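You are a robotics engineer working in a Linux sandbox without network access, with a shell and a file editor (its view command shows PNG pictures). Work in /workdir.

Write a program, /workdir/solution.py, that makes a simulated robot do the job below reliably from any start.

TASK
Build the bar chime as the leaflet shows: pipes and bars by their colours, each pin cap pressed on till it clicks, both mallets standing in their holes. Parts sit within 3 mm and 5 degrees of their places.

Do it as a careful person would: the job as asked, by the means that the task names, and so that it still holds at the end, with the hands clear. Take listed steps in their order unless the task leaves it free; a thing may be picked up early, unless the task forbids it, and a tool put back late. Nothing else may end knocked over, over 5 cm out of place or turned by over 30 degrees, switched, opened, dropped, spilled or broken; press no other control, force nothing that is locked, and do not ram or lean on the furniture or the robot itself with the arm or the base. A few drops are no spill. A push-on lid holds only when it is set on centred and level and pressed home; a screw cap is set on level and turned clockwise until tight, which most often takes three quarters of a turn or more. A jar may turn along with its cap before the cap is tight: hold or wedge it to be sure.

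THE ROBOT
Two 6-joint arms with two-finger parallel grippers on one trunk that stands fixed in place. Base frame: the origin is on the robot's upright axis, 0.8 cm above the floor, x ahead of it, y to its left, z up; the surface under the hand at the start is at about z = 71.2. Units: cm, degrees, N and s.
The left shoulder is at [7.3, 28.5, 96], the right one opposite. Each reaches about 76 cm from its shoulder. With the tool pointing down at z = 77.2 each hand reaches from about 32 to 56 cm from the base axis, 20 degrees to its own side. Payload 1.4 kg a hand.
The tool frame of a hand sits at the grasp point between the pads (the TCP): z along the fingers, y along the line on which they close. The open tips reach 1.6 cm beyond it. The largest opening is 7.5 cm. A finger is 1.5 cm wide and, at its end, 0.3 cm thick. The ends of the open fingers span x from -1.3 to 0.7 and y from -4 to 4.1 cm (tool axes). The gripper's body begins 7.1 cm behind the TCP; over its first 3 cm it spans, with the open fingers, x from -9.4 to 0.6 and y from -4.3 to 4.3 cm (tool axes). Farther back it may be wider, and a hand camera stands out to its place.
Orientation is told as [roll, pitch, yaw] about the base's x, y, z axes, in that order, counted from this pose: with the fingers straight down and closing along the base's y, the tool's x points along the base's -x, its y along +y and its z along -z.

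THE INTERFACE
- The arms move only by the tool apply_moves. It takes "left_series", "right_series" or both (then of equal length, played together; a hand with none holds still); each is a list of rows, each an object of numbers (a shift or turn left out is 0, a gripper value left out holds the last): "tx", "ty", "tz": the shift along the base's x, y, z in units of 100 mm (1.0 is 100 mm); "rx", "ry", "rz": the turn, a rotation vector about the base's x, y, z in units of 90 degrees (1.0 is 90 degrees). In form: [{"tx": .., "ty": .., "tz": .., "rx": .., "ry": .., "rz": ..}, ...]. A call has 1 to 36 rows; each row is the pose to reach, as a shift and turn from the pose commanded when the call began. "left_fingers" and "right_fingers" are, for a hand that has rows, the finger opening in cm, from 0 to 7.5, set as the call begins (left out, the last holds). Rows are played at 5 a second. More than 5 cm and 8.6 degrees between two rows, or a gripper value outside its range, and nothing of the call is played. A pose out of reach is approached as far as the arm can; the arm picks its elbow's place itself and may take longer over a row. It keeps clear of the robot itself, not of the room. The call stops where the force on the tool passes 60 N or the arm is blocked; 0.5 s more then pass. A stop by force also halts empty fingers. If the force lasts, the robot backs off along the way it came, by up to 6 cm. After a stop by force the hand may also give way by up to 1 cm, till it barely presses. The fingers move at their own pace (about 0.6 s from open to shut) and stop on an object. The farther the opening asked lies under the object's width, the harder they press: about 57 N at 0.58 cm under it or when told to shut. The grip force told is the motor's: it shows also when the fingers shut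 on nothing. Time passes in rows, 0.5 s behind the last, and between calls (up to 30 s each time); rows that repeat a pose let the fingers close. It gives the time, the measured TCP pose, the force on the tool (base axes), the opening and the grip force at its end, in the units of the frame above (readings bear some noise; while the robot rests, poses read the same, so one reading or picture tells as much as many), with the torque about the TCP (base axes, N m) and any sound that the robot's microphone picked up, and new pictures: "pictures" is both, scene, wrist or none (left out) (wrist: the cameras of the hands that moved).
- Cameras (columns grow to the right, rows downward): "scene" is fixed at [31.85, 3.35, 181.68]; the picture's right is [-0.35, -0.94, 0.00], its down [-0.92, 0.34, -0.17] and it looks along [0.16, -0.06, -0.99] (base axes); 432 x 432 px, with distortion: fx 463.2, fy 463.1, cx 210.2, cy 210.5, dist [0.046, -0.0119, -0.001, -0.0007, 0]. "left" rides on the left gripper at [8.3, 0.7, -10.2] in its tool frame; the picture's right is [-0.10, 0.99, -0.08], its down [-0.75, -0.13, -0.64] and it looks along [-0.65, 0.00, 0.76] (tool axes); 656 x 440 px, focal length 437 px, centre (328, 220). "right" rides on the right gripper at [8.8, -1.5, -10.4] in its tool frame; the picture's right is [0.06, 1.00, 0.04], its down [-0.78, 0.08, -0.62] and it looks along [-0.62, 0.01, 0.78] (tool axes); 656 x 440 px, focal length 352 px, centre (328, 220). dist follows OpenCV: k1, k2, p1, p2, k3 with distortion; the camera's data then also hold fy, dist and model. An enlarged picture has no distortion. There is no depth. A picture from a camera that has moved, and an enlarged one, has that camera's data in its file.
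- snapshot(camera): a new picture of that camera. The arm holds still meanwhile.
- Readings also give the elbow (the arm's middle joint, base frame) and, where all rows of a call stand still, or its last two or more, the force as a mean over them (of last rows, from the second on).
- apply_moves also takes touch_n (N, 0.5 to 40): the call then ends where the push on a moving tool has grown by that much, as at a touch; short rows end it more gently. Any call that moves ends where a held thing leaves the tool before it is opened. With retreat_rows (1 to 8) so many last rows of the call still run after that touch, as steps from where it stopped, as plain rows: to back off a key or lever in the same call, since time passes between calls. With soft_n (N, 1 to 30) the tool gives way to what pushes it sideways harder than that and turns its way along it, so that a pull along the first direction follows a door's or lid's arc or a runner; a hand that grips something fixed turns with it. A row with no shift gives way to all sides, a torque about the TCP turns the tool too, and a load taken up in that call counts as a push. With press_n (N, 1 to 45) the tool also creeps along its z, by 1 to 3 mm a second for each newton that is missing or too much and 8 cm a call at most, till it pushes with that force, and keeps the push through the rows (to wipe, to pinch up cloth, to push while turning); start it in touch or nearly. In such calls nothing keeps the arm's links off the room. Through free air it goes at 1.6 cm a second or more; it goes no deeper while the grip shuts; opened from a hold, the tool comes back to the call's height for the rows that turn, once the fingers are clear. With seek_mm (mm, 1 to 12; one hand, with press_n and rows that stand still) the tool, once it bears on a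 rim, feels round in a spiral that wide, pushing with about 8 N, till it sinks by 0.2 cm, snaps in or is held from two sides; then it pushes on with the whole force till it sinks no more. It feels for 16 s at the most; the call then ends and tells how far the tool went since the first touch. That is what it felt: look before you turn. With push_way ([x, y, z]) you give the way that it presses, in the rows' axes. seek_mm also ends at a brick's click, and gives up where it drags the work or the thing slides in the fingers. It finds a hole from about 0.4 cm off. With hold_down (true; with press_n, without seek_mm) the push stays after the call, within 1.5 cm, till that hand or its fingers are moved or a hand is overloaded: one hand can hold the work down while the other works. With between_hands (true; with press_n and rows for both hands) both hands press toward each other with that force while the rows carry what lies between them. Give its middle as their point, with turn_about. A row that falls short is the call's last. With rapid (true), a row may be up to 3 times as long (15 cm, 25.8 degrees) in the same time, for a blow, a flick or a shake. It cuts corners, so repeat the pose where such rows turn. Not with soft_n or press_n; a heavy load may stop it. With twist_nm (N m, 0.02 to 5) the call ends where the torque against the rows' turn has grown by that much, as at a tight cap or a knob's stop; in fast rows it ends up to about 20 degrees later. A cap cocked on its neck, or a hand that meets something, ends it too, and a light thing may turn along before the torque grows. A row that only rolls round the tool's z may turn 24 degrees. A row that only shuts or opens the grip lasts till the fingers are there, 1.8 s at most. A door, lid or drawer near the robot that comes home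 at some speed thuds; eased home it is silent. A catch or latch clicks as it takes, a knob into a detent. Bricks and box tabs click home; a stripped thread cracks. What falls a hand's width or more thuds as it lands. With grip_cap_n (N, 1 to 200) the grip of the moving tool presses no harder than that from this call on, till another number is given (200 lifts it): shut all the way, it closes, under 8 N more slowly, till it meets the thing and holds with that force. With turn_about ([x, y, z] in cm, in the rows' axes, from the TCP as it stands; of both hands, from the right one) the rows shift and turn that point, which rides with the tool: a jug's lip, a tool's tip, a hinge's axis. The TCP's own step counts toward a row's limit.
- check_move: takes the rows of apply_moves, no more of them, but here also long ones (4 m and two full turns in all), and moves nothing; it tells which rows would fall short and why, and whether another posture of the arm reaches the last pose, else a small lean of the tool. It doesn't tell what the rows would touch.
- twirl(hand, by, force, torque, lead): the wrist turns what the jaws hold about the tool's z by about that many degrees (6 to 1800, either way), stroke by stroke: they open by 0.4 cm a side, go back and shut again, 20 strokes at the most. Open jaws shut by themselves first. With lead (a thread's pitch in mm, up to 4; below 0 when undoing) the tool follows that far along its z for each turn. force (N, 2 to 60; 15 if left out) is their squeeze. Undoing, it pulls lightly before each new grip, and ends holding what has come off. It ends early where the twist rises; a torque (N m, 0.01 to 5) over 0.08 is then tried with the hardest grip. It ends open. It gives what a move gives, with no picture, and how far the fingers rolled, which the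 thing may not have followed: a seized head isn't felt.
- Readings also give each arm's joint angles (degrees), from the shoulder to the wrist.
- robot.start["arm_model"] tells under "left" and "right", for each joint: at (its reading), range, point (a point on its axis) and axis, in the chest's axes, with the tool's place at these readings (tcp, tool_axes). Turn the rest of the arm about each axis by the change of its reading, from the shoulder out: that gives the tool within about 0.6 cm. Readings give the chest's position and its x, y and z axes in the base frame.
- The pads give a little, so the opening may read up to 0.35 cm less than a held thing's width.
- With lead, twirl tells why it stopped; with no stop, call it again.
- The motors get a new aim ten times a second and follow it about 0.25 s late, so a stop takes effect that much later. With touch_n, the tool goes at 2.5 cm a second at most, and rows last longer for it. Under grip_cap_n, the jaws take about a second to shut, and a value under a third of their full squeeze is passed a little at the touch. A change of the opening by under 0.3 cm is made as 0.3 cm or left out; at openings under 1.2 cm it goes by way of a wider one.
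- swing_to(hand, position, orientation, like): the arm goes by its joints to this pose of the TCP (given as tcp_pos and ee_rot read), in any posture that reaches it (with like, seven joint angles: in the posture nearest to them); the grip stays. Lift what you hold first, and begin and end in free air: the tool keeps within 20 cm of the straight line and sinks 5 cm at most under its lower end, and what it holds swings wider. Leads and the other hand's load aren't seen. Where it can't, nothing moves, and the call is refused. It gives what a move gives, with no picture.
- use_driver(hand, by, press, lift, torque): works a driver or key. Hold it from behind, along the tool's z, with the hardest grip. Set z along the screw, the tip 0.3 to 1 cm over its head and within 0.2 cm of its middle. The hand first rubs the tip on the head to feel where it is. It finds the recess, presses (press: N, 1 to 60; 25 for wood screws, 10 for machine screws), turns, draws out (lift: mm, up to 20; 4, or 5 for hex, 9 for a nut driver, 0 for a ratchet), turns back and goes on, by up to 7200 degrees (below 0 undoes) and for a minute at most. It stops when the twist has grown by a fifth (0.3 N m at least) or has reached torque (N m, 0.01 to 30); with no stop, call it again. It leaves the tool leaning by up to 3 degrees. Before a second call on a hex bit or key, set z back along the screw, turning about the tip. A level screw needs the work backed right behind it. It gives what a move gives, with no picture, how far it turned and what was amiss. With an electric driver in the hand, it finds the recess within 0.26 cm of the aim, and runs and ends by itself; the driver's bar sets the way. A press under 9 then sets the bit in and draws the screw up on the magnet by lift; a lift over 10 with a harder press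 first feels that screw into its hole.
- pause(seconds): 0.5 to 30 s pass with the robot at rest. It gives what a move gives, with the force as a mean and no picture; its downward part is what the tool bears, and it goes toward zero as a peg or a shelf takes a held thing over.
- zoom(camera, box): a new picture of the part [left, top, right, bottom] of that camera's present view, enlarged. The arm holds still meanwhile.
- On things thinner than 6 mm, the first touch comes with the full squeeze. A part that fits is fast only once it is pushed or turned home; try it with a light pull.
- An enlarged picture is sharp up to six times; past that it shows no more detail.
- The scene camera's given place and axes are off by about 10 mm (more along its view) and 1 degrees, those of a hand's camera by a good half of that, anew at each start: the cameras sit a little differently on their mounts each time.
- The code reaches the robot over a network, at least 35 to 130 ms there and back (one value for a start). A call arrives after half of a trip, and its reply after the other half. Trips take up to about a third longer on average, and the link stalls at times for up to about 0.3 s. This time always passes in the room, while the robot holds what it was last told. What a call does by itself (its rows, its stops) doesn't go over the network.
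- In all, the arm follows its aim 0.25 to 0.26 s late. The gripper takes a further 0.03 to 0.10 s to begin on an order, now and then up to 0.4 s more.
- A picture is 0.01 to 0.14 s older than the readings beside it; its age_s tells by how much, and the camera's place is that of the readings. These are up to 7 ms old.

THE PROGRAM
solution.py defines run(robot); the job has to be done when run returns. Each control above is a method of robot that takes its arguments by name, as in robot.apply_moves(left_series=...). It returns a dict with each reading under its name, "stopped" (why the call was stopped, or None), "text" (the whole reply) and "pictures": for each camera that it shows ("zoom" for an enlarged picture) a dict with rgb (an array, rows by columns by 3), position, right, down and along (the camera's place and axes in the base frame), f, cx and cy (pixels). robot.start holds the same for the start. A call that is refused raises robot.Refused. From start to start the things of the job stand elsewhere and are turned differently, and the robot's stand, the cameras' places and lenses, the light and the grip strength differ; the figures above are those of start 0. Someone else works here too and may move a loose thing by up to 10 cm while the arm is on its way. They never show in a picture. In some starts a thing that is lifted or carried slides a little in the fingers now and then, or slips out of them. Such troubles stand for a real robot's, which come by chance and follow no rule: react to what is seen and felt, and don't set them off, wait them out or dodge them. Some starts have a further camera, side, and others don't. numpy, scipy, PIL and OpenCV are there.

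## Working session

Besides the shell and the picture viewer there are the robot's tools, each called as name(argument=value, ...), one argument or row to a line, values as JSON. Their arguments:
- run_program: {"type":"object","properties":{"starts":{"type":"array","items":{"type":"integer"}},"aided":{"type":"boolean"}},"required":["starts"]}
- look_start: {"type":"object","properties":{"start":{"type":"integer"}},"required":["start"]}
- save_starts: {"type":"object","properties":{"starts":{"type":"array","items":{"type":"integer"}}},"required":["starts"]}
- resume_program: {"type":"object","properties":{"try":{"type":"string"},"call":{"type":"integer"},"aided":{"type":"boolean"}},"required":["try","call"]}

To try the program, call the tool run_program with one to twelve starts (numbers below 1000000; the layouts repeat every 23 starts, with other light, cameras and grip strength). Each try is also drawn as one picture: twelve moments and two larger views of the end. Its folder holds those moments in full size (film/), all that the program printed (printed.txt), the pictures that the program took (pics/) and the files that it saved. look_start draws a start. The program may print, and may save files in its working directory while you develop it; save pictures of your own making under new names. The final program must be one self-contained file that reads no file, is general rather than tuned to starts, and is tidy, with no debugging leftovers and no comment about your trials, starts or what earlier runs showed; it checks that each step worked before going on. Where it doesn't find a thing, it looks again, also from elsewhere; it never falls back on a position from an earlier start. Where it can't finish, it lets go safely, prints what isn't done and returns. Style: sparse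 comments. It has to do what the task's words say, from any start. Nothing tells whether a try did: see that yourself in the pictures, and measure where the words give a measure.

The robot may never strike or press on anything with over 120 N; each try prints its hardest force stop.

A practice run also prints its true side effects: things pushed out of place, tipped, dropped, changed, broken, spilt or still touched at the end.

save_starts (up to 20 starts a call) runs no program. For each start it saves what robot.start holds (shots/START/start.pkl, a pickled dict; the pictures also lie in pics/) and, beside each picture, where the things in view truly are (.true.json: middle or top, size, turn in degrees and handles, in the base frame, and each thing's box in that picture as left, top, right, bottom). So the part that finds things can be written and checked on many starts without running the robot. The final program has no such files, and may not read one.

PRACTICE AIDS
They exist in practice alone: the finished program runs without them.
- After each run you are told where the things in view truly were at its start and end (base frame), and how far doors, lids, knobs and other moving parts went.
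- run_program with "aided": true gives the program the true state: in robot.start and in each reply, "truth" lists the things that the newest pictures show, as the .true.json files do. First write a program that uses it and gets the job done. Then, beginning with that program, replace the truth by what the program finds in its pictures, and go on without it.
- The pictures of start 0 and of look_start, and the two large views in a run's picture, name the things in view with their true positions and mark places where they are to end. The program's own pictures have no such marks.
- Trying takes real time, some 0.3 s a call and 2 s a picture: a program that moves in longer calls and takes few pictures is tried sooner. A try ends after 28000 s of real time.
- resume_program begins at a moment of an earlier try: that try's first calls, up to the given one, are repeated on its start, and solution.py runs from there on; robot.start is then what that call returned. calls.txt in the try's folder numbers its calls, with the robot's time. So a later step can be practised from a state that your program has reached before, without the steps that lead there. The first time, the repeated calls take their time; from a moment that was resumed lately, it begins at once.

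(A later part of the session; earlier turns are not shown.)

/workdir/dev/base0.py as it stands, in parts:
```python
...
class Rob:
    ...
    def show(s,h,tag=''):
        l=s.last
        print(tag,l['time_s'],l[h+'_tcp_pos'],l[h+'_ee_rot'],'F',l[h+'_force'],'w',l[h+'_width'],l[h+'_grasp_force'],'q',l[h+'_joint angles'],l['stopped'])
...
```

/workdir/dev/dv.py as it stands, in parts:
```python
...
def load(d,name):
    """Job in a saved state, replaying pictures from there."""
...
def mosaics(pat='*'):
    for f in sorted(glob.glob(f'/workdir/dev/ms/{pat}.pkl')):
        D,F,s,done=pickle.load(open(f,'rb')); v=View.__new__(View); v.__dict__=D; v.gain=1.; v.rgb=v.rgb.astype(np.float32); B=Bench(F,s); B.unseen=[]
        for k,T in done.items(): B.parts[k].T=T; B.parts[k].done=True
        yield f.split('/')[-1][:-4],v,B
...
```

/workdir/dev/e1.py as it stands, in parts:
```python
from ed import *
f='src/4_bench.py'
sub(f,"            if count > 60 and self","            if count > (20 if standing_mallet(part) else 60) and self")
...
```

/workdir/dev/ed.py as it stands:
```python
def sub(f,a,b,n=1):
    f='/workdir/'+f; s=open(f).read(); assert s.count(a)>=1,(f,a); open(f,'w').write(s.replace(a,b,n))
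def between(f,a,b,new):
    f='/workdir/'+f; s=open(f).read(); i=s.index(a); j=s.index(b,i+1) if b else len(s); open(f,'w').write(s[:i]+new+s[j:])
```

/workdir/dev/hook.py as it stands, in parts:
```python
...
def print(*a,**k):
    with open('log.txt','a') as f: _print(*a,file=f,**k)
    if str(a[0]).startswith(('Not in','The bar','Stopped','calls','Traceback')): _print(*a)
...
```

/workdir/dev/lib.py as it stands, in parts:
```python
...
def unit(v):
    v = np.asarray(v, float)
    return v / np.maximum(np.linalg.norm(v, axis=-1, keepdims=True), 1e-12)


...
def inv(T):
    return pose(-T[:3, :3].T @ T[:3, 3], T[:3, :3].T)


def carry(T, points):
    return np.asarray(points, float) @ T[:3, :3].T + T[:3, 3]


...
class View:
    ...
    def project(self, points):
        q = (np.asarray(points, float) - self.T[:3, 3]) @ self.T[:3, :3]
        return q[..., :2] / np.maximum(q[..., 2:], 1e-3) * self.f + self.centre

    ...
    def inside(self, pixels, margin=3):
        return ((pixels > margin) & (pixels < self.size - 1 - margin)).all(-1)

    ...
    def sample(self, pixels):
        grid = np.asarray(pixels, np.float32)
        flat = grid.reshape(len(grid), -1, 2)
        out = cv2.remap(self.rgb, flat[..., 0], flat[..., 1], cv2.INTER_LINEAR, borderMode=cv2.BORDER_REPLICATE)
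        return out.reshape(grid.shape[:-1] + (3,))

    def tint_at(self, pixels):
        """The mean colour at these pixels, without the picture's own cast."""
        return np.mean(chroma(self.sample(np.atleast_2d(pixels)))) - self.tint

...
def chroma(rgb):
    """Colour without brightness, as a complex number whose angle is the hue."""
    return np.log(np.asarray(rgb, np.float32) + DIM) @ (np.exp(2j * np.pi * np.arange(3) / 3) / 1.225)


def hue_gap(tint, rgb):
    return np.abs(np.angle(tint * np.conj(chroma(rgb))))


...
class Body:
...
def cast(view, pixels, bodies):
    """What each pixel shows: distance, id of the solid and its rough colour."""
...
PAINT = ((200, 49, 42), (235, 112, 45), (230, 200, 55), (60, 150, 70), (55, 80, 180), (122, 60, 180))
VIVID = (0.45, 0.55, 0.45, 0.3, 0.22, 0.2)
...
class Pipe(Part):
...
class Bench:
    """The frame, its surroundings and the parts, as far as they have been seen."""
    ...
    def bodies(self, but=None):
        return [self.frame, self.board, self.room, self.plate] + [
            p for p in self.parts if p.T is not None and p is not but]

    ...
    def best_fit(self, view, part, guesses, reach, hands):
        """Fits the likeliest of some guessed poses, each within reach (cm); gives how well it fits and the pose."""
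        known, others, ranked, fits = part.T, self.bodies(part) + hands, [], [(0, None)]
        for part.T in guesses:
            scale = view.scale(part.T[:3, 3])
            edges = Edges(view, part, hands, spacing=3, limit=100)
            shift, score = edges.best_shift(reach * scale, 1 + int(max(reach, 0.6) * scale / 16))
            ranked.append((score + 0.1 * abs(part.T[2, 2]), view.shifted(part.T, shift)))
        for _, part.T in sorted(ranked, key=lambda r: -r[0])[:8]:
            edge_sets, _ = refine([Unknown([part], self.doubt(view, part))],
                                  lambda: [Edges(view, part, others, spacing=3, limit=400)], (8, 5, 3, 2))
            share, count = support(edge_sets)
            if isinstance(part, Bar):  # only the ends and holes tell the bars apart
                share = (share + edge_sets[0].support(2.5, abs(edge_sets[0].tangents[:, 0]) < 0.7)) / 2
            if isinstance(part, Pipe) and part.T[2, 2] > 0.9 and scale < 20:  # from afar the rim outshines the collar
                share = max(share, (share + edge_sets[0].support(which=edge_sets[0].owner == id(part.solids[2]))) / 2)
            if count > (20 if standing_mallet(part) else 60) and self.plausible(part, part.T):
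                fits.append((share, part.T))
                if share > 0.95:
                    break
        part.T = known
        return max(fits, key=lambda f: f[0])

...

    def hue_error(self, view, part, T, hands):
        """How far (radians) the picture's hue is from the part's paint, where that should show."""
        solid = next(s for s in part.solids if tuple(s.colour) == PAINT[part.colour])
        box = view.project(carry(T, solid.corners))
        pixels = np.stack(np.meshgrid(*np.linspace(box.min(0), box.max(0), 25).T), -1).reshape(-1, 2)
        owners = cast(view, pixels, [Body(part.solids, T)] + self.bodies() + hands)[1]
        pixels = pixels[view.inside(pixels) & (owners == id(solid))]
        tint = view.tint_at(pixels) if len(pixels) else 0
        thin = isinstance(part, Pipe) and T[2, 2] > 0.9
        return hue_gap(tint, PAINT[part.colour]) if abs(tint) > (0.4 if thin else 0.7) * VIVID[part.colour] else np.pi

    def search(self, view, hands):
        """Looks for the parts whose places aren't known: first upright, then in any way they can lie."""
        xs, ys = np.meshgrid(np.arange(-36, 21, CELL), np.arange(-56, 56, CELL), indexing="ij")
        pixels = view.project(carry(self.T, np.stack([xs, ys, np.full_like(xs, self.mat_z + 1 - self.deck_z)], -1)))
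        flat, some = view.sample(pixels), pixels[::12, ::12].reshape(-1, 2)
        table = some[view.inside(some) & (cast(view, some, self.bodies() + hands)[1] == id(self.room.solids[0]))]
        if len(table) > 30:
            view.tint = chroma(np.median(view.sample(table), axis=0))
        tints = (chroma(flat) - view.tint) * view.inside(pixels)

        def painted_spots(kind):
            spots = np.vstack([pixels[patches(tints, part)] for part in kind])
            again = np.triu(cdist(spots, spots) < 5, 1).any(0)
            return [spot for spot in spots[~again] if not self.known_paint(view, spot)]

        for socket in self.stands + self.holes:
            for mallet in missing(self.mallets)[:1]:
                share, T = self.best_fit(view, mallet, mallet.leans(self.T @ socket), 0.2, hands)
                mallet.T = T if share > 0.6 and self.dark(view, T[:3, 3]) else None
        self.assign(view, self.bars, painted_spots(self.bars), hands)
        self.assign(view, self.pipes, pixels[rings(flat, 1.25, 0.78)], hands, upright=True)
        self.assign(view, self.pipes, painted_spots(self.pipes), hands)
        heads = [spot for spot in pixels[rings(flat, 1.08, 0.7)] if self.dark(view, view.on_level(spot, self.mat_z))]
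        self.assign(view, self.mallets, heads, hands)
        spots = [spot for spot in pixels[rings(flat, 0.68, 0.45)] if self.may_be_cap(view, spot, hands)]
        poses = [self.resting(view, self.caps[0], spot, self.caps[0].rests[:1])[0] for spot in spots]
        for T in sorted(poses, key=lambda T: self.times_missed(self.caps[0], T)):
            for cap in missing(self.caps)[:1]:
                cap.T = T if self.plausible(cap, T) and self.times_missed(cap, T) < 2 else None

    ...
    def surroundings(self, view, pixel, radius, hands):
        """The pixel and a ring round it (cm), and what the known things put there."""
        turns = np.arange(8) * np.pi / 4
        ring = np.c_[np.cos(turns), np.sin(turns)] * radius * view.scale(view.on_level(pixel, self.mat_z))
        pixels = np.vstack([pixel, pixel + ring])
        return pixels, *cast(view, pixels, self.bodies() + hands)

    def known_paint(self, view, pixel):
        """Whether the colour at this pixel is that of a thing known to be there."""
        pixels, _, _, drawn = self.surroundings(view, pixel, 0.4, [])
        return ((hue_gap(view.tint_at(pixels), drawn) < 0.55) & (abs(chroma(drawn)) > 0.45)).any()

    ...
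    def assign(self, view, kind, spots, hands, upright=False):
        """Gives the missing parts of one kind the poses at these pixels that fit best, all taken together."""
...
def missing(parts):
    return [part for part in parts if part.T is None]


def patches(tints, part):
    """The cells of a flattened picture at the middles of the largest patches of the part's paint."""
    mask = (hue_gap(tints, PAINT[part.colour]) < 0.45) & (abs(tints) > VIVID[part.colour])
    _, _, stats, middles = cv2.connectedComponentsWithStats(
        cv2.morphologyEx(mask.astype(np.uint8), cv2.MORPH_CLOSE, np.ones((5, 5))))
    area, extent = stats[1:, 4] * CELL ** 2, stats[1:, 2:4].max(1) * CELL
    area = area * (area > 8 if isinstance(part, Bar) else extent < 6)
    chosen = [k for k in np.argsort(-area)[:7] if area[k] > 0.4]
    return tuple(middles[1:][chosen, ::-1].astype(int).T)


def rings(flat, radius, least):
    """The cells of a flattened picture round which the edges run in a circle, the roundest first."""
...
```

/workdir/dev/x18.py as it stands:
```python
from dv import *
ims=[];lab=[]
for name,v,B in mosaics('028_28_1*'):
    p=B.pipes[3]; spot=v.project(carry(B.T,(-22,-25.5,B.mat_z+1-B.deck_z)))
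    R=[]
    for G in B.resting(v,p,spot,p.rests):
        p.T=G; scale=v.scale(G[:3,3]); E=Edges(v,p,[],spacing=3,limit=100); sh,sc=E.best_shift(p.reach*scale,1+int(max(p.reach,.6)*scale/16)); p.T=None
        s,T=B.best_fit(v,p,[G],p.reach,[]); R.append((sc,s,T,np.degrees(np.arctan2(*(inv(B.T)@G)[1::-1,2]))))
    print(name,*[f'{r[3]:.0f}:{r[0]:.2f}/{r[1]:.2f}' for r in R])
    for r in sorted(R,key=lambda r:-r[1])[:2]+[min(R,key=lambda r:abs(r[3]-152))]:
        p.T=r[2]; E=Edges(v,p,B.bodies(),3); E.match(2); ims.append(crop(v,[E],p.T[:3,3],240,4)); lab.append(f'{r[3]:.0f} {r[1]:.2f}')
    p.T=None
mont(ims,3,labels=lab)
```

View /workdir/m.png

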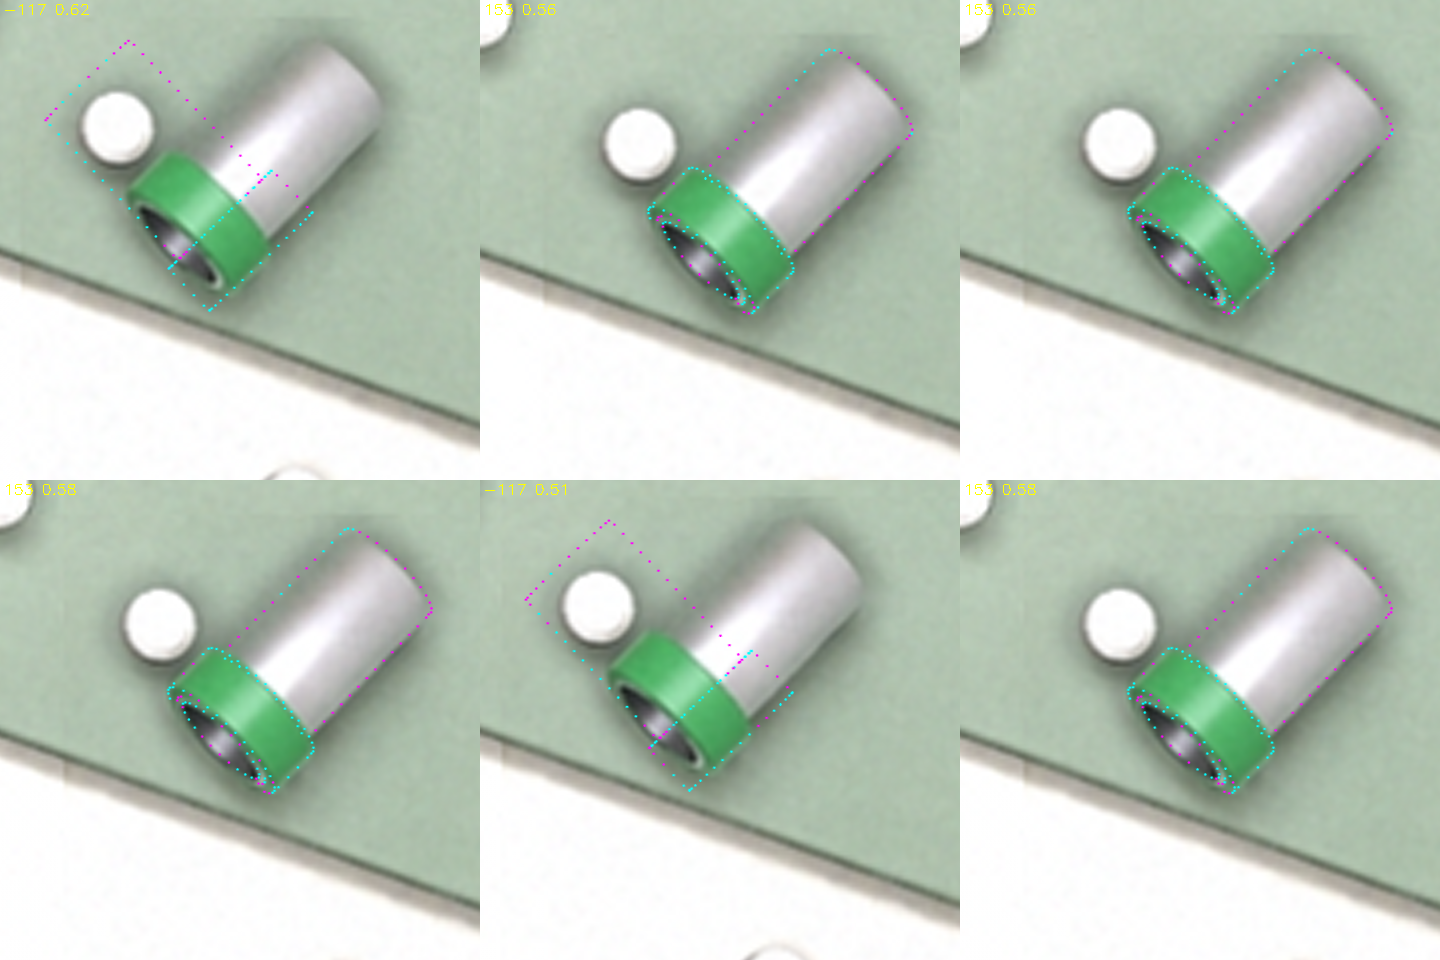

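```bash
cd /workdir/dev && python - <<'E'
from ed import *
f='src/4_bench.py'
between(f,'''            if isinstance(part, Pipe) and part.T[2, 2] > 0.9 and scale < 20''','''            if count > (20 if standing_mallet''','''            if isinstance(part, Pipe):  # the edges of a shiny tube are faint
                share = (share + paint_match(view, part, others)) / 2
''')
between(f,'    def hue_error(','    def search(','''    def hue_error(self, view, part, T, hands):
        """How far (radians) the picture's hue is from the part's paint, where that should show."""
        pixels, painted = paint_cover(view, part, T, self.bodies() + hands)
        tint = view.tint_at(pixels[painted]) if painted.any() else 0
        least = (0.4 if isinstance(part, Pipe) else 0.7) * VIVID[part.colour]
        return hue_gap(tint, PAINT[part.colour]) if abs(tint) > least else np.pi

''')
sub(f,'''def patches(tints, part):''','''def paint_cover(view, part, T, others):
    """Pixels on and round the painted piece of a part at T, and which of them should show its paint."""
    solid = next(s for s in part.solids if tuple(s.colour) == PAINT[part.colour])
    box = view.project(carry(T, solid.corners + 0.5 * unit(solid.corners)))
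    pixels = np.stack(np.meshgrid(*np.linspace(box.min(0), box.max(0), 32).T), -1).reshape(-1, 2)
    pixels = pixels[view.inside(pixels)]
    return pixels, cast(view, pixels, [Body(part.solids, T)] + others)[1] == id(solid)


def paint_match(view, part, others):
    """The correlation between where the part's paint should show and where it does."""
    pixels, painted = paint_cover(view, part, part.T, others)
    if painted.all() or not painted.any():
        return 0.0
    amount = (chroma(view.sample(pixels)) / chroma(PAINT[part.colour])).real
    return unit(amount - amount.mean()) @ unit(painted - painted.mean())


def patches(tints, part):''')
E
cat ../src/*.py > lib.py; python x18.py; cat > x15.py <<'E'
from dv import *
R=[]
bf=Bench.best_fit
def f(s,view,part,guesses,reach,hands):
    sh,T=bf(s,view,part,guesses,reach,hands)
    if isinstance(part,Pipe) and T is not None:
        px,m=paint_cover(view,part,T,s.bodies())
        if m.any():
            t=view.tint_at(px[m]); part.T=T; c=paint_match(view,part,s.bodies(part)); part.T=None
            if hue_gap(t,PAINT[part.colour])<.5: L.append((name,part.colour,len(guesses)<5,sh,c,abs(t)/VIVID[part.colour],hue_gap(t,PAINT[part.colour]),*carry(inv(s.T),T[:3,3]),T[2,2]))
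    return sh,T
Bench.best_fit=f
k=int(sys.argv[1])
for i,(name,v,B) in enumerate(mosaics('*')):
    if all(p.done for p in B.pipes) or i%2!=k: continue
    L=[]; B.search(v,[]); 
    if missing(B.pipes): print(name,'MISSING',[p.name for p in missing(B.pipes)])
    pos={p.colour:carry(inv(B.T),p.T[:3,3]) for p in B.pipes if p.T is not None}
    R+=[(r[1] in pos and np.allclose(pos[r[1]],r[7:10]),'a',*r) for r in L if r[1] in pos and np.allclose(pos[r[1]],r[7:10]) or min(np.hypot(*(P-r[7:10])[:2]) for P in pos.values())>2]
    # now pretend a second set of pipes is missing: what turns up falsely?
    L=[]; extra=[Pipe(i,B.s) for i in range(6)]; B.pipes=extra; B.parts=B.parts+extra; B.search(v,[])
    R+=[(False,'b',*r) for r in L]
    if len(missing(extra))<6: print(name,'FALSE',[(p.name,carry(inv(B.T),p.T[:3,3])) for p in extra if p.T is not None])
pickle.dump(R,open(f'x15_{k}.pkl','wb'))
E
(timeout 560 python x15.py 0 > x15_0.out 2>&1 & timeout 560 python x15.py 1 > x15_1.out 2>&1; wait); cat x15_?.out; python - <<'E'
import pickle
R=sum([pickle.load(open(f'x15_{k}.pkl','rb')) for k in (0,1)],[])
f=lambda r:print(*r[1:5],*[f'{x:.2f}' for x in r[5:]])
print(sum(r[0] for r in R),len(R))
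[f(r) for r in sorted([r for r in R if r[0]],key=lambda r:r[5])[:8]]; print()
[f(r) for r in sorted([r for r in R if not r[0]],key=lambda r:-r[5])[:12]]
E
```

```text
028_28_139 0:0.18/0.26 -102:0.18/0.23 -12:0.11/0.60 3:0.08/0.40 18:0.11/0.29 33:0.16/0.32 48:0.14/0.27 63:0.16/0.31 78:0.14/0.31 93:0.13/0.21 108:0.12/0.27 123:0.15/0.39 138:0.19/0.63 153:0.25/0.73 168:0.18/0.66 -177:0.16/0.38 -162:0.12/0.24 -147:0.12/0.30 -132:0.18/0.34 -117:0.19/0.45 -102:0.13/0.27 -87:0.14/0.34 -72:0.15/0.31 -57:0.12/0.35 -42:0.13/0.52 -27:0.17/0.60
028_28_152 0:0.18/0.26 -102:0.17/0.22 -12:0.12/0.60 3:0.08/0.30 18:0.11/0.31 33:0.15/0.34 48:0.13/0.26 63:0.16/0.30 78:0.14/0.29 93:0.14/0.21 108:0.12/0.28 123:0.16/0.38 138:0.18/0.62 153:0.25/0.74 168:0.18/0.54 -177:0.17/0.39 -162:0.12/0.28 -147:0.12/0.31 -132:0.18/0.34 -117:0.18/0.39 -102:0.13/0.32 -87:0.14/0.35 -72:0.15/0.31 -57:0.12/0.34 -42:0.14/0.51 -27:0.17/0.63
023_01_062 FALSE [('purple pipe', array([ -4.51, -10.54,   2.63]))]
023_02_062 FALSE [('purple pipe', array([ 3.18, -9.81,  2.64]))]
025_10_148 FALSE [('red pipe', array([-2.69,  9.35,  6.96])), ('orange pipe', array([-2.36,  5.5 ,  6.07]))]
028_27_205 FALSE [('red pipe', array([-1.35,  8.09,  6.7 ])), ('green pipe', array([ 3.79, -2.34,  2.48]))]
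028_28_152 FALSE [('red pipe', array([-2.06,  9.51,  7.1 ]))]
007_01_000 FALSE [('blue pipe', array([ 3.49, -6.07,  2.61]))]
023_02_190 FALSE [('purple pipe', array([ 3.18, -9.79,  2.64]))]
023_10_204 FALSE [('red pipe', array([-2.78,  9.26,  6.96])), ('orange pipe', array([-2.3 ,  5.54,  6.08]))]
025_10_212 FALSE [('red pipe', array([-2.7 ,  9.37,  6.96])), ('orange pipe', array([-2.36,  5.5 ,  6.07]))]
028_27_090 FALSE [('red pipe', array([-1.35,  8.09,  6.7 ])), ('green pipe', array([ 3.77, -2.37,  2.48]))]
028_28_139 FALSE [('red pipe', array([-2.07,  9.51,  7.1 ]))]
229 1277
a 028_27_090 3 True 0.51 0.68 0.64 0.08 -10.80 -23.03 -3.54 1.00
a 028_27_057 3 True 0.52 0.67 0.63 0.08 -10.80 -23.03 -3.54 1.00
a 028_27_090 5 True 0.60 0.83 1.11 0.19 -13.10 -33.52 -4.85 1.00
a 028_27_205 5 True 0.61 0.83 1.12 0.18 -13.10 -33.52 -4.85 1.00
a 025_24_057 5 True 0.61 0.84 1.29 0.15 -9.77 -15.40 -5.08 1.00
a 025_24_140 5 True 0.62 0.84 1.30 0.15 -9.76 -15.40 -5.08 1.00
a 028_27_057 5 True 0.62 0.83 1.11 0.19 -13.10 -33.52 -4.85 1.00
a 023_04_062 3 True 0.62 0.71 0.79 0.01 -10.79 -23.02 -3.54 1.00

b 023_10_204 1 True 0.73 0.74 1.16 0.02 -2.30 5.54 6.08 1.00
b 025_10_212 1 True 0.72 0.75 1.16 0.02 -2.36 5.50 6.07 1.00
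b 025_10_148 1 True 0.72 0.75 1.16 0.02 -2.36 5.50 6.07 1.00
b 028_28_152 0 True 0.71 0.75 1.16 0.23 -2.06 9.51 7.10 1.00
b 028_28_139 0 True 0.71 0.75 1.16 0.23 -2.07 9.51 7.10 1.00
b 028_27_205 3 False 0.70 0.82 1.03 0.36 3.79 -2.34 2.48 0.07
b 023_02_190 5 False 0.69 0.82 1.94 0.34 3.18 -9.79 2.64 0.11
b 023_02_062 5 False 0.69 0.82 1.94 0.34 3.18 -9.81 2.64 0.11
b 028_27_205 0 True 0.67 0.65 1.06 0.45 -1.30 4.29 6.70 1.00
b 028_27_090 3 False 0.67 0.82 1.04 0.37 3.77 -2.37 2.48 0.07
b 028_27_090 0 True 0.66 0.67 1.04 0.18 -1.35 8.09 6.70 1.00
b 023_10_204 1 True 0.66 0.68 1.10 0.36 -2.44 9.41 6.07 1.00
```

```bash
cd /workdir/dev && python - <<'E'
from ed import *
f='src/4_bench.py'
between(f,'def paint_cover(','def paint_match(','''def paint_cover(view, part, T, others):
    """Pixels round a part at T where no known thing has much the same paint, and which should show its own."""
    paint = PAINT[part.colour]
    solid = next(s for s in part.solids if tuple(s.colour) == paint)
    alike = [id(s) for body in others for s in body.solids if tuple(s.colour) in PAINT and hue_gap(chroma(s.colour), paint) < 0.6]
    box = view.project(carry(T, solid.corners + 0.5 * unit(solid.corners)))
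    pixels = np.stack(np.meshgrid(*np.linspace(box.min(0), box.max(0), 32).T), -1).reshape(-1, 2)
    pixels = pixels[view.inside(pixels) & ~np.isin(cast(view, pixels, others)[1], alike)]
    return pixels, cast(view, pixels, [Body(part.solids, T)] + others)[1] == id(solid)


''')
E
cat ../src/*.py > lib.py; (timeout 560 python x15.py 0 > x15_0.out 2>&1 & timeout 560 python x15.py 1 > x15_1.out 2>&1; wait); cat x15_?.out; cat > x15s.py <<'E'
import pickle
R=sum([pickle.load(open(f'x15_{k}.pkl','rb')) for k in (0,1)],[])
f=lambda r:print(*r[1:5],*[f'{x:.2f}' for x in r[5:]])
print(sum(r[0] for r in R),len(R))
[f(r) for r in sorted([r for r in R if r[0]],key=lambda r:r[5])[:4]]; print()
[f(r) for r in sorted([r for r in R if not r[0]],key=lambda r:-r[5])[:8]]
E
python x15s.py
```

```text
025_10_148 FALSE [('orange pipe', array([-2.36,  5.5 ,  6.07]))]
028_27_205 FALSE [('red pipe', array([-1.3 ,  4.29,  6.7 ]))]
028_28_152 FALSE [('red pipe', array([-2.06,  9.51,  7.1 ]))]
023_10_204 FALSE [('orange pipe', array([-2.3 ,  5.54,  6.08]))]
025_10_212 FALSE [('orange pipe', array([-2.36,  5.5 ,  6.07]))]
028_27_090 FALSE [('red pipe', array([-1.35,  8.09,  6.7 ]))]
028_28_139 FALSE [('red pipe', array([-2.07,  9.51,  7.1 ]))]
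229 1269
a 028_27_090 3 True 0.51 0.68 0.64 0.08 -10.80 -23.03 -3.54 1.00
a 028_27_057 3 True 0.52 0.67 0.63 0.08 -10.80 -23.03 -3.54 1.00
a 028_27_090 5 True 0.60 0.83 1.11 0.19 -13.10 -33.52 -4.85 1.00
a 028_27_205 5 True 0.61 0.83 1.12 0.18 -13.10 -33.52 -4.85 1.00

b 007_02_000 5 False 0.53 0.81 0.99 0.34 3.24 -5.71 2.90 0.10
b 028_28_152 0 True 0.53 0.38 0.77 0.39 -2.06 9.51 7.10 1.00
b 025_10_212 1 True 0.53 0.36 0.76 0.01 -2.36 5.50 6.07 1.00
b 023_10_204 1 True 0.52 0.34 0.74 0.01 -2.30 5.54 6.08 1.00
b 025_10_148 1 True 0.52 0.36 0.76 0.00 -2.36 5.50 6.07 1.00
b 028_28_139 0 True 0.52 0.37 0.77 0.39 -2.07 9.51 7.10 1.00
b 028_27_205 0 True 0.52 0.34 0.75 0.47 -1.30 4.29 6.70 1.00
b 007_01_000 5 False 0.50 0.76 1.06 0.49 3.29 -6.42 2.61 0.10
```

```bash
cd /workdir/dev && python - <<'E'
from ed import *
f='src/4_bench.py'
sub(f,'if not self.known_paint(view, spot)]','if not self.known_paint(view, spot, 0.4)]')
sub(f,'''        self.assign(view, self.pipes, pixels[rings(flat, 1.25, 0.78)], hands, upright=True)
''','''        collars = [spot for spot in pixels[rings(flat, 1.25, 0.78)] if not self.known_paint(view, spot, 1.35)]
        self.assign(view, self.pipes, collars, hands, upright=True)
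''')
sub(f,'''    def known_paint(self, view, pixel):
        """Whether the colour at this pixel is that of a thing known to be there."""
        pixels, _, _, drawn = self.surroundings(view, pixel, 0.4, [])
        return ((hue_gap(view.tint_at(pixels), drawn) < 0.55) & (abs(chroma(drawn)) > 0.45)).any()''','''    def known_paint(self, view, pixel, radius):
        """Whether the colour round this pixel is that of a thing known to be there."""
        pixels, _, _, drawn = self.surroundings(view, pixel, radius, [])
        return np.sum((hue_gap(view.tint_at(pixels), drawn) < 0.55) & (abs(chroma(drawn)) > 0.45)) > 2 * radius ** 2''')
E
cat ../src/*.py > lib.py; (timeout 560 python x15.py 0 > x15_0.out 2>&1 & timeout 560 python x15.py 1 > x15_1.out 2>&1; wait); cat x15_?.out; python x15s.py; cat x6.py
```

```text
229 1253
a 028_27_090 3 True 0.51 0.68 0.64 0.08 -10.80 -23.03 -3.54 1.00
a 028_27_057 3 True 0.52 0.67 0.63 0.08 -10.80 -23.03 -3.54 1.00
a 028_27_090 5 True 0.60 0.83 1.11 0.19 -13.10 -33.52 -4.85 1.00
a 028_27_205 5 True 0.61 0.83 1.12 0.18 -13.10 -33.52 -4.85 1.00

b 007_02_000 5 False 0.53 0.81 0.99 0.34 3.24 -5.71 2.90 0.10
b 007_01_000 5 False 0.50 0.76 1.06 0.49 3.29 -6.42 2.61 0.10
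b 007_10_000 5 False 0.47 0.76 0.84 0.40 2.92 -6.24 2.76 0.10
b 025_11_060 2 False 0.46 0.62 1.08 0.30 -0.60 9.69 1.39 0.05
b 023_10_204 1 False 0.45 0.25 0.69 0.12 -2.46 9.41 6.11 1.00
b 025_10_212 1 False 0.44 0.37 0.80 0.23 -2.36 1.50 6.11 1.00
b 025_10_148 1 False 0.44 0.37 0.81 0.23 -2.36 1.49 6.11 1.00
b 023_10_204 1 False 0.43 0.38 0.81 0.23 -2.37 1.55 6.11 1.00
from dv import *
ims=[];lab=[]; out=[]
for tag,v,B,p,H in los(lambda t,k:k<12 or k>=18):
    T0=p.T; share,T=B.best_fit(v,p,p.variants(),1.0,H); out.append((type(p).__name__,share))
    if share>.72 and abs((T-T0)[2,3])<.4: continue
    if isinstance(p,Bar) and share>.72: continue
    p.T=T0 if T is None else T
    E=Edges(v,p,B.bodies(p)+H,3); E.match(2)
    ims.append(crop(v,[E],carry(T0,(p.low+p.high)/2),130,130/v.scale(T0[:3,3])/(.8+.5*np.max(p.high-p.low)))); lab.append(f"{tag[1:]} {p.name[:3]} {share:.2f} {(p.T-T0)[2,3]:.2f}")
mont(ims,6,labels=lab)
for k in ('Pipe','Bar','Mallet'): print(k,np.percentile([s for n,s in out if n==k],[10,25,50,90]))
```

```bash
cd /workdir/dev && python - <<'E'
from ed import *
f='src/4_bench.py'
sub(f,'if not self.known_paint(view, spot, 0.4)]','if self.known_paint(view, spot, 0.4) < 0.1]')
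sub(f,'if not self.known_paint(view, spot, 1.35)]','if self.known_paint(view, spot, 1.35) < 0.4]')
sub(f,'"""Whether the colour round this pixel is that of a thing known to be there."""','"""The share of a ring round this pixel in which known things account for its colour."""')
sub(f,'np.sum((hue_gap(view.tint_at(pixels), drawn) < 0.55) & (abs(chroma(drawn)) > 0.45)) > 2 * radius ** 2','np.mean((hue_gap(view.tint_at(pixels), drawn) < 0.55) & (abs(chroma(drawn)) > 0.45))')
E
cat ../src/*.py > lib.py; python x6.py; cd ..; awk '/^705 /,0' runs/028_start23/log.txt | grep -v '^kept' | cut -c1-200
```

```text
Pipe [0.8  0.86 0.88 0.94]
Bar [0.88 0.97 0.99 1.  ]
Mallet [0.97 0.99 1.   1.  ]
705 mallet left (70, 0, 0.5)  1416.4
   dip (2.4, -0.15) [-0.05  0.03 -0.08] [-0.08 -0.02  0.44]
   moved [0.14 0.12 0.03] width -0.18 hold [ 0.06  0.    0.07  0.   -0.15 -0.  ]
   dip (2.6, 1.5) [-0.16  0.01 -0.17] [-0.   -0.08  0.3 ]
   sight 719  [0.98, 1.0, 0.0, 0.0, 0.77, 0.74] foot [-0.18  0.04  1.78] lean [ 0.8 -0.7] dhold [-0.1 -0.   0.  -0.2  1.   0.5] lag [ 0.   -0.08  0.3 ]
   dip (1.2, np.float64(-0.95)) [-0.12 -0.06 -0.35] [ 0.16 -0.1   0.87]
   sight 724  [0.98, 1.0, 1.0, 0.0, 0.82, 0.73] foot [ 0.31 -0.19 -0.21] lean [-1.   0.2] dhold [ 0.  -0.  -0.  -0.  -0.1 -0.1] lag [ 0.43 -0.17  0.87]
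   dip (2.6, 1.5) [-0.33 -0.06 -0.32] [-0.01 -0.14  0.27]
   sight 729  [0.98, 1.0, 0.0, 0.0, 0.78, 0.73] foot [ 0.05 -0.08  1.74] lean [0. 0.] dhold [-0.   0.   0.  -0.   0.1  0.1] lag [-0.01 -0.14  0.27]
   dip (1.2, np.float64(-0.95)) [-0.17  0.08 -0.33] [0.02 0.07 0.28]
   sight 734  [0.98, 0.98, 1.0, 0.0, 0.77, 0.73] foot [ 0.08  0.07 -0.79] lean [-0.5 -0. ] dhold [ 0.  -0.  -0.  -0.1 -0.  -0. ] lag [0.15 0.07 0.28]
   sight 739  [0.98, 0.98, 1.0, 0.0, 0.81, 0.66] foot [-0.02  0.05 -2.97] lean [-0.4 -0. ] dhold [ 0.1  0.2  0.1 -0.1 -0.4  0.1] lag [ 2.03 -0.34  1.93]
   sight 745  [0.93, 0.96, 0.83, 0.93, 0.78, 0.77] foot [ 0.   -0.   -2.84] lean [-1.2  1.2] dhold  lag [ 0.3   0.06 -0.05]
Looking again: the mallet doesn't sit in its place.
SURVEY 760 malm -1,-33,8.4; malm 5,14,13.3
760 mallet left (30, 0, 0.5)  1500.5
   dip (2.4, -0.15) [ 0.03 -0.04 -0.08] [0.08 0.01 0.06]
   moved [-0.    0.03 -0.21] width -0.2 hold [ 0.01  0.   -0.13  0.   -0.17  0.  ]
   dip (2.6, 1.5) [-0.16 -0.04 -0.3 ] [-0.1  -0.01 -0.25]
   sight 774  [1.0, 1.0, 0.29, 0.52, 0.81, 0.81] foot [ 0.21 -0.15  1.53] lean [-0.7 -0.2] dhold [-0.  -0.  -0.1 -0.3 -0.9  0.1] lag [-0.1  -0.01 -0.26]
   dip (1.2, np.float64(-0.95)) [-0.14 -0.04 -0.16] [ 0.   -0.06 -0.3 ]
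   sight 779  [0.97, 0.92, 0.4, 0.63, 0.78, 0.78] foot [-0.05  0.02 -1.08] lean [ 0.6 -0. ] dhold [ 0.   0.  -0.   0.1  0.3  0. ] lag [-0.12 -0.   -0.3 ]
   sight 784  [0.97, 0.94, 0.0, 0.6, 0.81, 0.81] foot [-0.02  0.   -2.86] lean [0.  0.2] dhold [ 0.2  0.4  0.1  0.4  0.3 -0. ] lag [ 0.96 -0.12  0.8 ]
   sight 790  [0.91, 0.98, 0.92, 0.93, 0.75, 0.76] foot [ 0.03  0.06 -2.84] lean [-1.7 -1.5] dhold  lag [-0.   -0.03  0.15]
Looking again: the mallet doesn't sit in its place.
SURVEY 805 malm -1,-33,8.4; malm 5,13,13.3
805 mallet left (50, 0, 0.5)  1562.7
   dip (2.4, -0.15) [ 0.04  0.03 -0.06] [0.02 0.06 0.19]
   moved [ 0.12  0.12 -0.16] width -0.13 hold [ 0.02  0.   -0.01  0.    0.17  0.  ]
   dip (2.6, 1.5) [-0.2  -0.07 -0.17] [-0.04 -0.06  0.25]
   sight 819  [1.0, 1.0, 0.0, 0.0, 0.75, 0.77] foot [ 0.33 -0.27  1.72] lean [-0.7  0.7] dhold [-0.1 -0.   0.   0.2 -0.7 -0.3] lag [-0.03 -0.06  0.25]
   dip (1.2, np.float64(-0.95)) [-0.19 -0.01 -0.29] [ 0.19 -0.13  0.75]
   sight 824  [1.0, 1.0, 0.0, 0.0, 0.8, 0.75] foot [ 0.55 -0.11 -0.17] lean [-1.   0.3] dhold [ 0. -0. -0.  0. -0. -0.] lag [ 0.47 -0.23  0.75]
   dip (2.6, 1.5) [-0.19 -0.05 -0.01] [-0.22  0.    0.05]
   sight 829  [0.97, 1.0, 0.0, 0.0, 0.78, 0.77] foot [-0.05  0.13  1.6 ] lean [0.1 0. ] dhold [-0.  -0.   0.  -0.  -0.1  0. ] lag [-0.21  0.    0.04]
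   dip (1.2, np.float64(-0.95)) [ 0.02 -0.04 -0.24] [ 0.23 -0.08  0.83]
   sight 834  [0.99, 1.0, 0.0, 0.0, 0.77, 0.75] foot [ 0.59 -0.18 -0.18] lean [-0.8  0.5] dhold [ 0.   0.  -0.  -0.   0.2 -0. ] lag [ 0.55 -0.22  0.83]
   dip (2.6, 1.5) [-0.19  0.07 -0.05] [-0.06 -0.    0.16]
   sight 839  [0.96, 1.0, 0.0, 0.0, 0.79, 0.77] foot [0.04 0.09 1.67] lean [0.1 0. ] dhold [-0.  -0.   0.  -0.  -0.1  0. ] lag [-0.06 -0.    0.16]
   dip (1.2, np.float64(-0.95)) [ 0.03 -0.03 -0.25] [ 0.22 -0.15  0.95]
   sight 844  [1.0, 1.0, 0.0, 0.0, 0.76, 0.74] foot [ 0.54 -0.23 -0.11] lean [-0.8  0.3] dhold [ 0.   0.  -0.  -0.   0.2  0. ] lag [ 0.53 -0.23  0.95]
   dip (2.6, 1.5) [-0.15  0.05 -0.05] [-0.04  0.    0.2 ]
   sight 849  [0.97, 1.0, 0.0, 0.0, 0.81, 0.77] foot [0.02 0.01 1.62] lean [0.3 0.1] dhold [-0.  -0.   0.   0.  -0.1 -0. ] lag [-0.04  0.    0.2 ]
   dip (1.2, np.float64(-0.95)) [-0.13  0.01 -0.09] [ 0.39 -0.06  0.83]
   sight 854  [0.97, 1.0, 0.0, 0.0, 0.79, 0.74] foot [ 1.15 -0.14 -0.2 ] lean [-1.5  0.5] dhold [-0.  -0.   0.  -0.   0.1 -0. ] lag [ 0.84 -0.2   0.84]
   dip (2.6, 1.5) [-0.07 -0.01 -0.03] [-0.1  -0.01  0.14]
   sight 859  [0.97, 1.0, 0.0, 0.0, 0.78, 0.77] foot [0.22 0.08 1.58] lean [0.2 0. ] dhold [-0.  0.  0. -0.  0. -0.] lag [-0.1  -0.01  0.14]
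   dip (1.2, np.float64(-0.95)) [-0.07 -0.02 -0.09] [ 0.33 -0.13  0.87]
   sight 864  [0.99, 1.0, 0.0, 0.0, 0.77, 0.74] foot [ 0.55 -0.33 -0.17] lean [-1.   0.3] dhold [ 0.   0.  -0.  -0.   0.1 -0. ] lag [ 0.65 -0.22  0.87]
   dip (2.6, 1.5) [-0.06  0.02 -0.09] [-0.05  0.01  0.06]
   sight 869  [0.96, 1.0, 0.0, 0.0, 0.8, 0.76] foot [-0.13 -0.06  1.52] lean [0.1 0. ] dhold [-0.  0.  0. -0. -0. -0.] lag [-0.05  0.01  0.05]
   dip (1.2, np.float64(-0.95)) [-0.05 -0.03  0.02] [0.26 0.03 0.88]
   sight 874  [0.99, 1.0, 0.0, 0.0, 0.77, 0.75] foot [ 0.69 -0.1  -0.18] lean [-1.   0.3] dhold [-0. -0.  0. -0. -0. -0.] lag [ 0.56 -0.04  0.88]
   dip (2.6, 1.5) [-0.04 -0.05 -0.08] [ 0.11 -0.09  0.15]
   sight 879  [0.99, 1.0, 0.0, 0.0, 0.77, 0.76] foot [ 0.15 -0.09  1.58] lean [0.1 0.1] dhold [ 0.   0.  -0.  -0.   0.2 -0. ] lag [ 0.11 -0.09  0.15]
   dip (1.2, np.float64(-0.95)) [-0.15 -0.05 -0.22] [ 0.39 -0.06  0.88]
   sight 884  [1.0, 1.0, 0.0, 0.0, 0.79, 0.75] foot [ 0.89 -0.15 -0.16] lean [-1.1  0.4] dhold [ 0.  -0.   0.  -0.  -0.1 -0. ] lag [ 0.67 -0.17  0.88]
   dip (2.6, 1.5) [-0.1  -0.08 -0.37] [-0.19 -0.15 -0.12]
   sight 889  [0.97, 1.0, 0.0, 0.0, 0.78, 0.77] foot [-0.   -0.07  1.33] lean [0.3 0.2] dhold [-0.  0. -0. -0.  0. -0.] lag [-0.18 -0.15 -0.13]
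   dip (1.2, np.float64(-0.95)) [-0.01  0.    0.07] [ 0.3  -0.11  0.82]
   sight 894  [1.0, 1.0, 0.0, 0.0, 0.77, 0.74] foot [ 0.56 -0.27 -0.18] lean [-1.1  0.5] dhold [ 0.  -0.   0.  -0.   0.1  0. ] lag [ 0.63 -0.24  0.82]
   dip (2.6, 1.5) [-0.1   0.07 -0.17] [-0.07 -0.05  0.12]
   sight 899  [0.99, 1.0, 0.0, 0.0, 0.8, 0.76] foot [-0.1  -0.04  1.63] lean [0.3 0.1] dhold [ 0.  0. -0.  0.  0. -0.] lag [-0.07 -0.05  0.11]
   dip (1.2, np.float64(-0.95)) [-0.04  0.08 -0.23] [0.05 0.01 0.17]
   sight 904  [0.99, 1.0, 0.0, 0.0, 0.81, 0.74] foot [ 0.26  0.19 -0.87] lean [0.5 0.1] dhold [ 0.  -0.   0.   0.   0.2 -0. ] lag [-0.   -0.01  0.16]
   sight 909  [0.99, 0.94, 0.0, 0.64, 0.76, 0.71] foot [-0.01  0.07 -3.16] lean [0.6 0.2] dhold [ 0.   0.2  0.2  0.2  0.5 -0. ] lag [ 1.68 -0.4   1.47]
   sight 915  [0.94, 0.94, 0.82, 0.92, 0.77, 0.77] foot [-0.    0.05 -2.85] lean [1.4 1. ] dhold  lag [ 0.24 -0.11 -0.16]
Looking again: the mallet doesn't sit in its place.
SURVEY 930 malm -1,-33,8.4; malm 6,14,13.3
930 mallet left (90, 0, 0.5)  1753.2
   dip (2.4, -0.15) [ 0.08 -0.02 -0.09] [-0.04  0.11  0.16]
   moved [0.23 0.01 0.04] width -0.13 hold [-0.01  0.    0.06  0.   -0.09  0.  ]
   dip (2.6, 1.5) [-0.12  0.09 -0.09] [0.01 0.06 0.1 ]
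   sight 944  [1.0, 1.0, 1.0, 0.0, 0.79, 0.76] foot [-0.14 -0.    1.61] lean [-0.2 -0.3] dhold [-0.  -0.   0.  -0.  -0.2 -0.1] lag [0.   0.06 0.1 ]
   dip (1.2, np.float64(-0.95)) [ 0.15  0.12 -0.27] [0.08 0.   0.06]
   sight 949  [1.0, 0.98, 1.0, 0.0, 0.83, 0.65] foot [-0.   -0.04 -1.  ] lean [0.5 0.1] dhold [ 0.   0.  -0.  -0.   0.2  0. ] lag [0.02 0.02 0.05]
   sight 954  [1.0, 0.96, 1.0, 0.0, 0.79, 0.66] foot [ 0.03 -0.04 -2.94] lean [0.2 0.2] dhold [ 0.   0.1  0.4 -0.1  0.2 -0.2] lag [ 1.78 -0.34  2.17]
   sight 960  [0.93, 1.0, 0.85, 0.92, 0.78, 0.77] foot [ 0.03 -0.04 -2.87] lean [-0.1 -0.2] dhold  lag [-0.17 -0.15 -0.14]
960 mallet right (50, 0, 0.5)  1784.0
   dip (2.4, -0.15) [-0.01  0.26 -0.15] [0.12 0.1  0.26]
   moved [ 0.06 -0.13 -0.28] width -0.13 hold [ 0.07  0.   -0.14  0.    0.13 -0.  ]
   dip (2.6, 1.5) [-0.03 -0.04 -0.09] [-0.25 -0.11 -0.6 ]
   sight 974  [0.98, 0.97, 0.3, 0.0, 0.85, 0.8] foot [-0.26 -0.02  1.14] lean [1.2 0.5] dhold [-0.1  0.   0.1 -0.1  0.5  0.2] lag [-0.24 -0.11 -0.61]
   dip (1.2, np.float64(-0.95)) [-0.03  0.   -0.22] [-0.01  0.07 -0.1 ]
   sight 979  [0.95, 0.97, 0.33, 0.0, 0.82, 0.82] foot [ 0.03 -0.01 -0.69] lean [0.3 0.3] dhold [ 0. -0. -0.  0.  0. -0.] lag [-0.07 -0.03 -0.11]
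   sight 984  [0.94, 0.99, 0.0, 0.0, 0.86, 0.81] foot [-0.03 -0.05 -2.92] lean [0.4 0.3] dhold [ 0.2 -0.   0.2  0.1  0.7 -0.1] lag [1.49 0.57 1.46]
   sight 990  [0.0, 0.98, 0.73, 0.0, 0.86, 0.77] foot [-0.09 -0.03 -2.83] lean [3.4 0.3] dhold  lag [ 0.13 -0.03 -0.03]
Looking again: the mallet doesn't sit in its place.
SURVEY 1004 malm 6,-14,13.3
1004 mallet right (60, 0, 0.5)  1866.1
   dip (2.4, -0.15) [-0.03 -0.03 -0.47] [-0.02  0.04  0.11]
   moved [-0.05  0.1  -0.25] width -0.13 hold [-0.04  0.   -0.02  0.    0.35 -0.  ]
   dip (2.6, 1.5) [-0.02 -0.05 -0.02] [0.   0.01 0.08]
   sight 1018  [0.98, 1.0, 0.67, 0.0, 0.87, 0.77] foot [ 0.12 -0.18  1.81] lean [0.  1.1] dhold [-0.  -0.   0.1  0.4  0.6 -0.7] lag [0.   0.01 0.07]
   dip (1.2, np.float64(-0.95)) [ 0.01  0.07 -0.14] [0.02 0.03 0.3 ]
   sight 1023  [0.98, 1.0, 0.86, 0.0, 0.83, 0.83] foot [ 0.03 -0.02 -0.75] lean [-0.  0.] dhold [-0.   0.  -0.  -0.   0.1  0. ] lag [0.1 0.  0.3]
   sight 1028  [1.0, 0.97, 0.0, 0.0, 0.82, 0.75] foot [ 0.01  0.01 -2.9 ] lean [-0.  0.] dhold [ 0.2  0.1  0.1 -0.   0.1 -0.1] lag [1.97 0.86 2.12]
   sight 1034  [0.0, 0.99, 0.75, 0.0, 0.87, 0.78] foot [ 0.09  0.03 -2.83] lean [-3.3 -0.3] dhold  lag [0.25 0.14 0.02]
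Looking again: the mallet doesn't sit in its place.
SURVEY 1048 malm 4,-13,13.3
1048 mallet left (70, 0, 0.5)  1932.3
   dip (2.4, -0.15) [0.15 0.   0.  ] [ 0.15 -0.04  0.44]
   moved [ 0.15  0.07 -0.04] width -0.13 hold [ 0.18  0.   -0.06  0.    0.09  0.  ]
   dip (2.6, 1.5) [-0.15  0.03 -0.25] [-0.2   0.02  0.03]
   sight 1062  [1.0, 0.96, 1.0, 0.0, 0.83, 0.88] foot [-0.37  0.24  1.66] lean [ 0.7 -1. ] dhold [-0.  -0.  -0.  -0.3  0.8  0.7] lag [-0.2   0.02  0.03]
   dip (1.2, np.float64(-0.95)) [-0.04 -0.04 -0.58] [-0.1  -0.04  0.24]
   sight 1067  [1.0, 0.98, 1.0, 0.0, 0.85, 0.87] foot [ 0.13  0.07 -0.64] lean [-0.1 -0.3] dhold [ 0.  -0.   0.  -0.1  0.   0.3] lag [-0.13 -0.07  0.24]
   sight 1072  [1.0, 0.94, 0.67, 0.0, 0.84, 0.87] foot [ 0.04 -0.01 -2.86] lean [ 0.4 -0.3] dhold [ 0.1  0.1  0.3 -0.3  0.6  0.4] lag [ 1.68 -1.06  2.45]
   sight 1078  [0.0, 0.97, 0.79, 0.91, 0.87, 0.81] foot [ 0.03 -0.03 -2.85] lean [-0.   0.2] dhold  lag [ 0.27 -0.25  0.2 ]
The bar chime is built.
calls 1080 real 2569 cpu 246 MB 344
```

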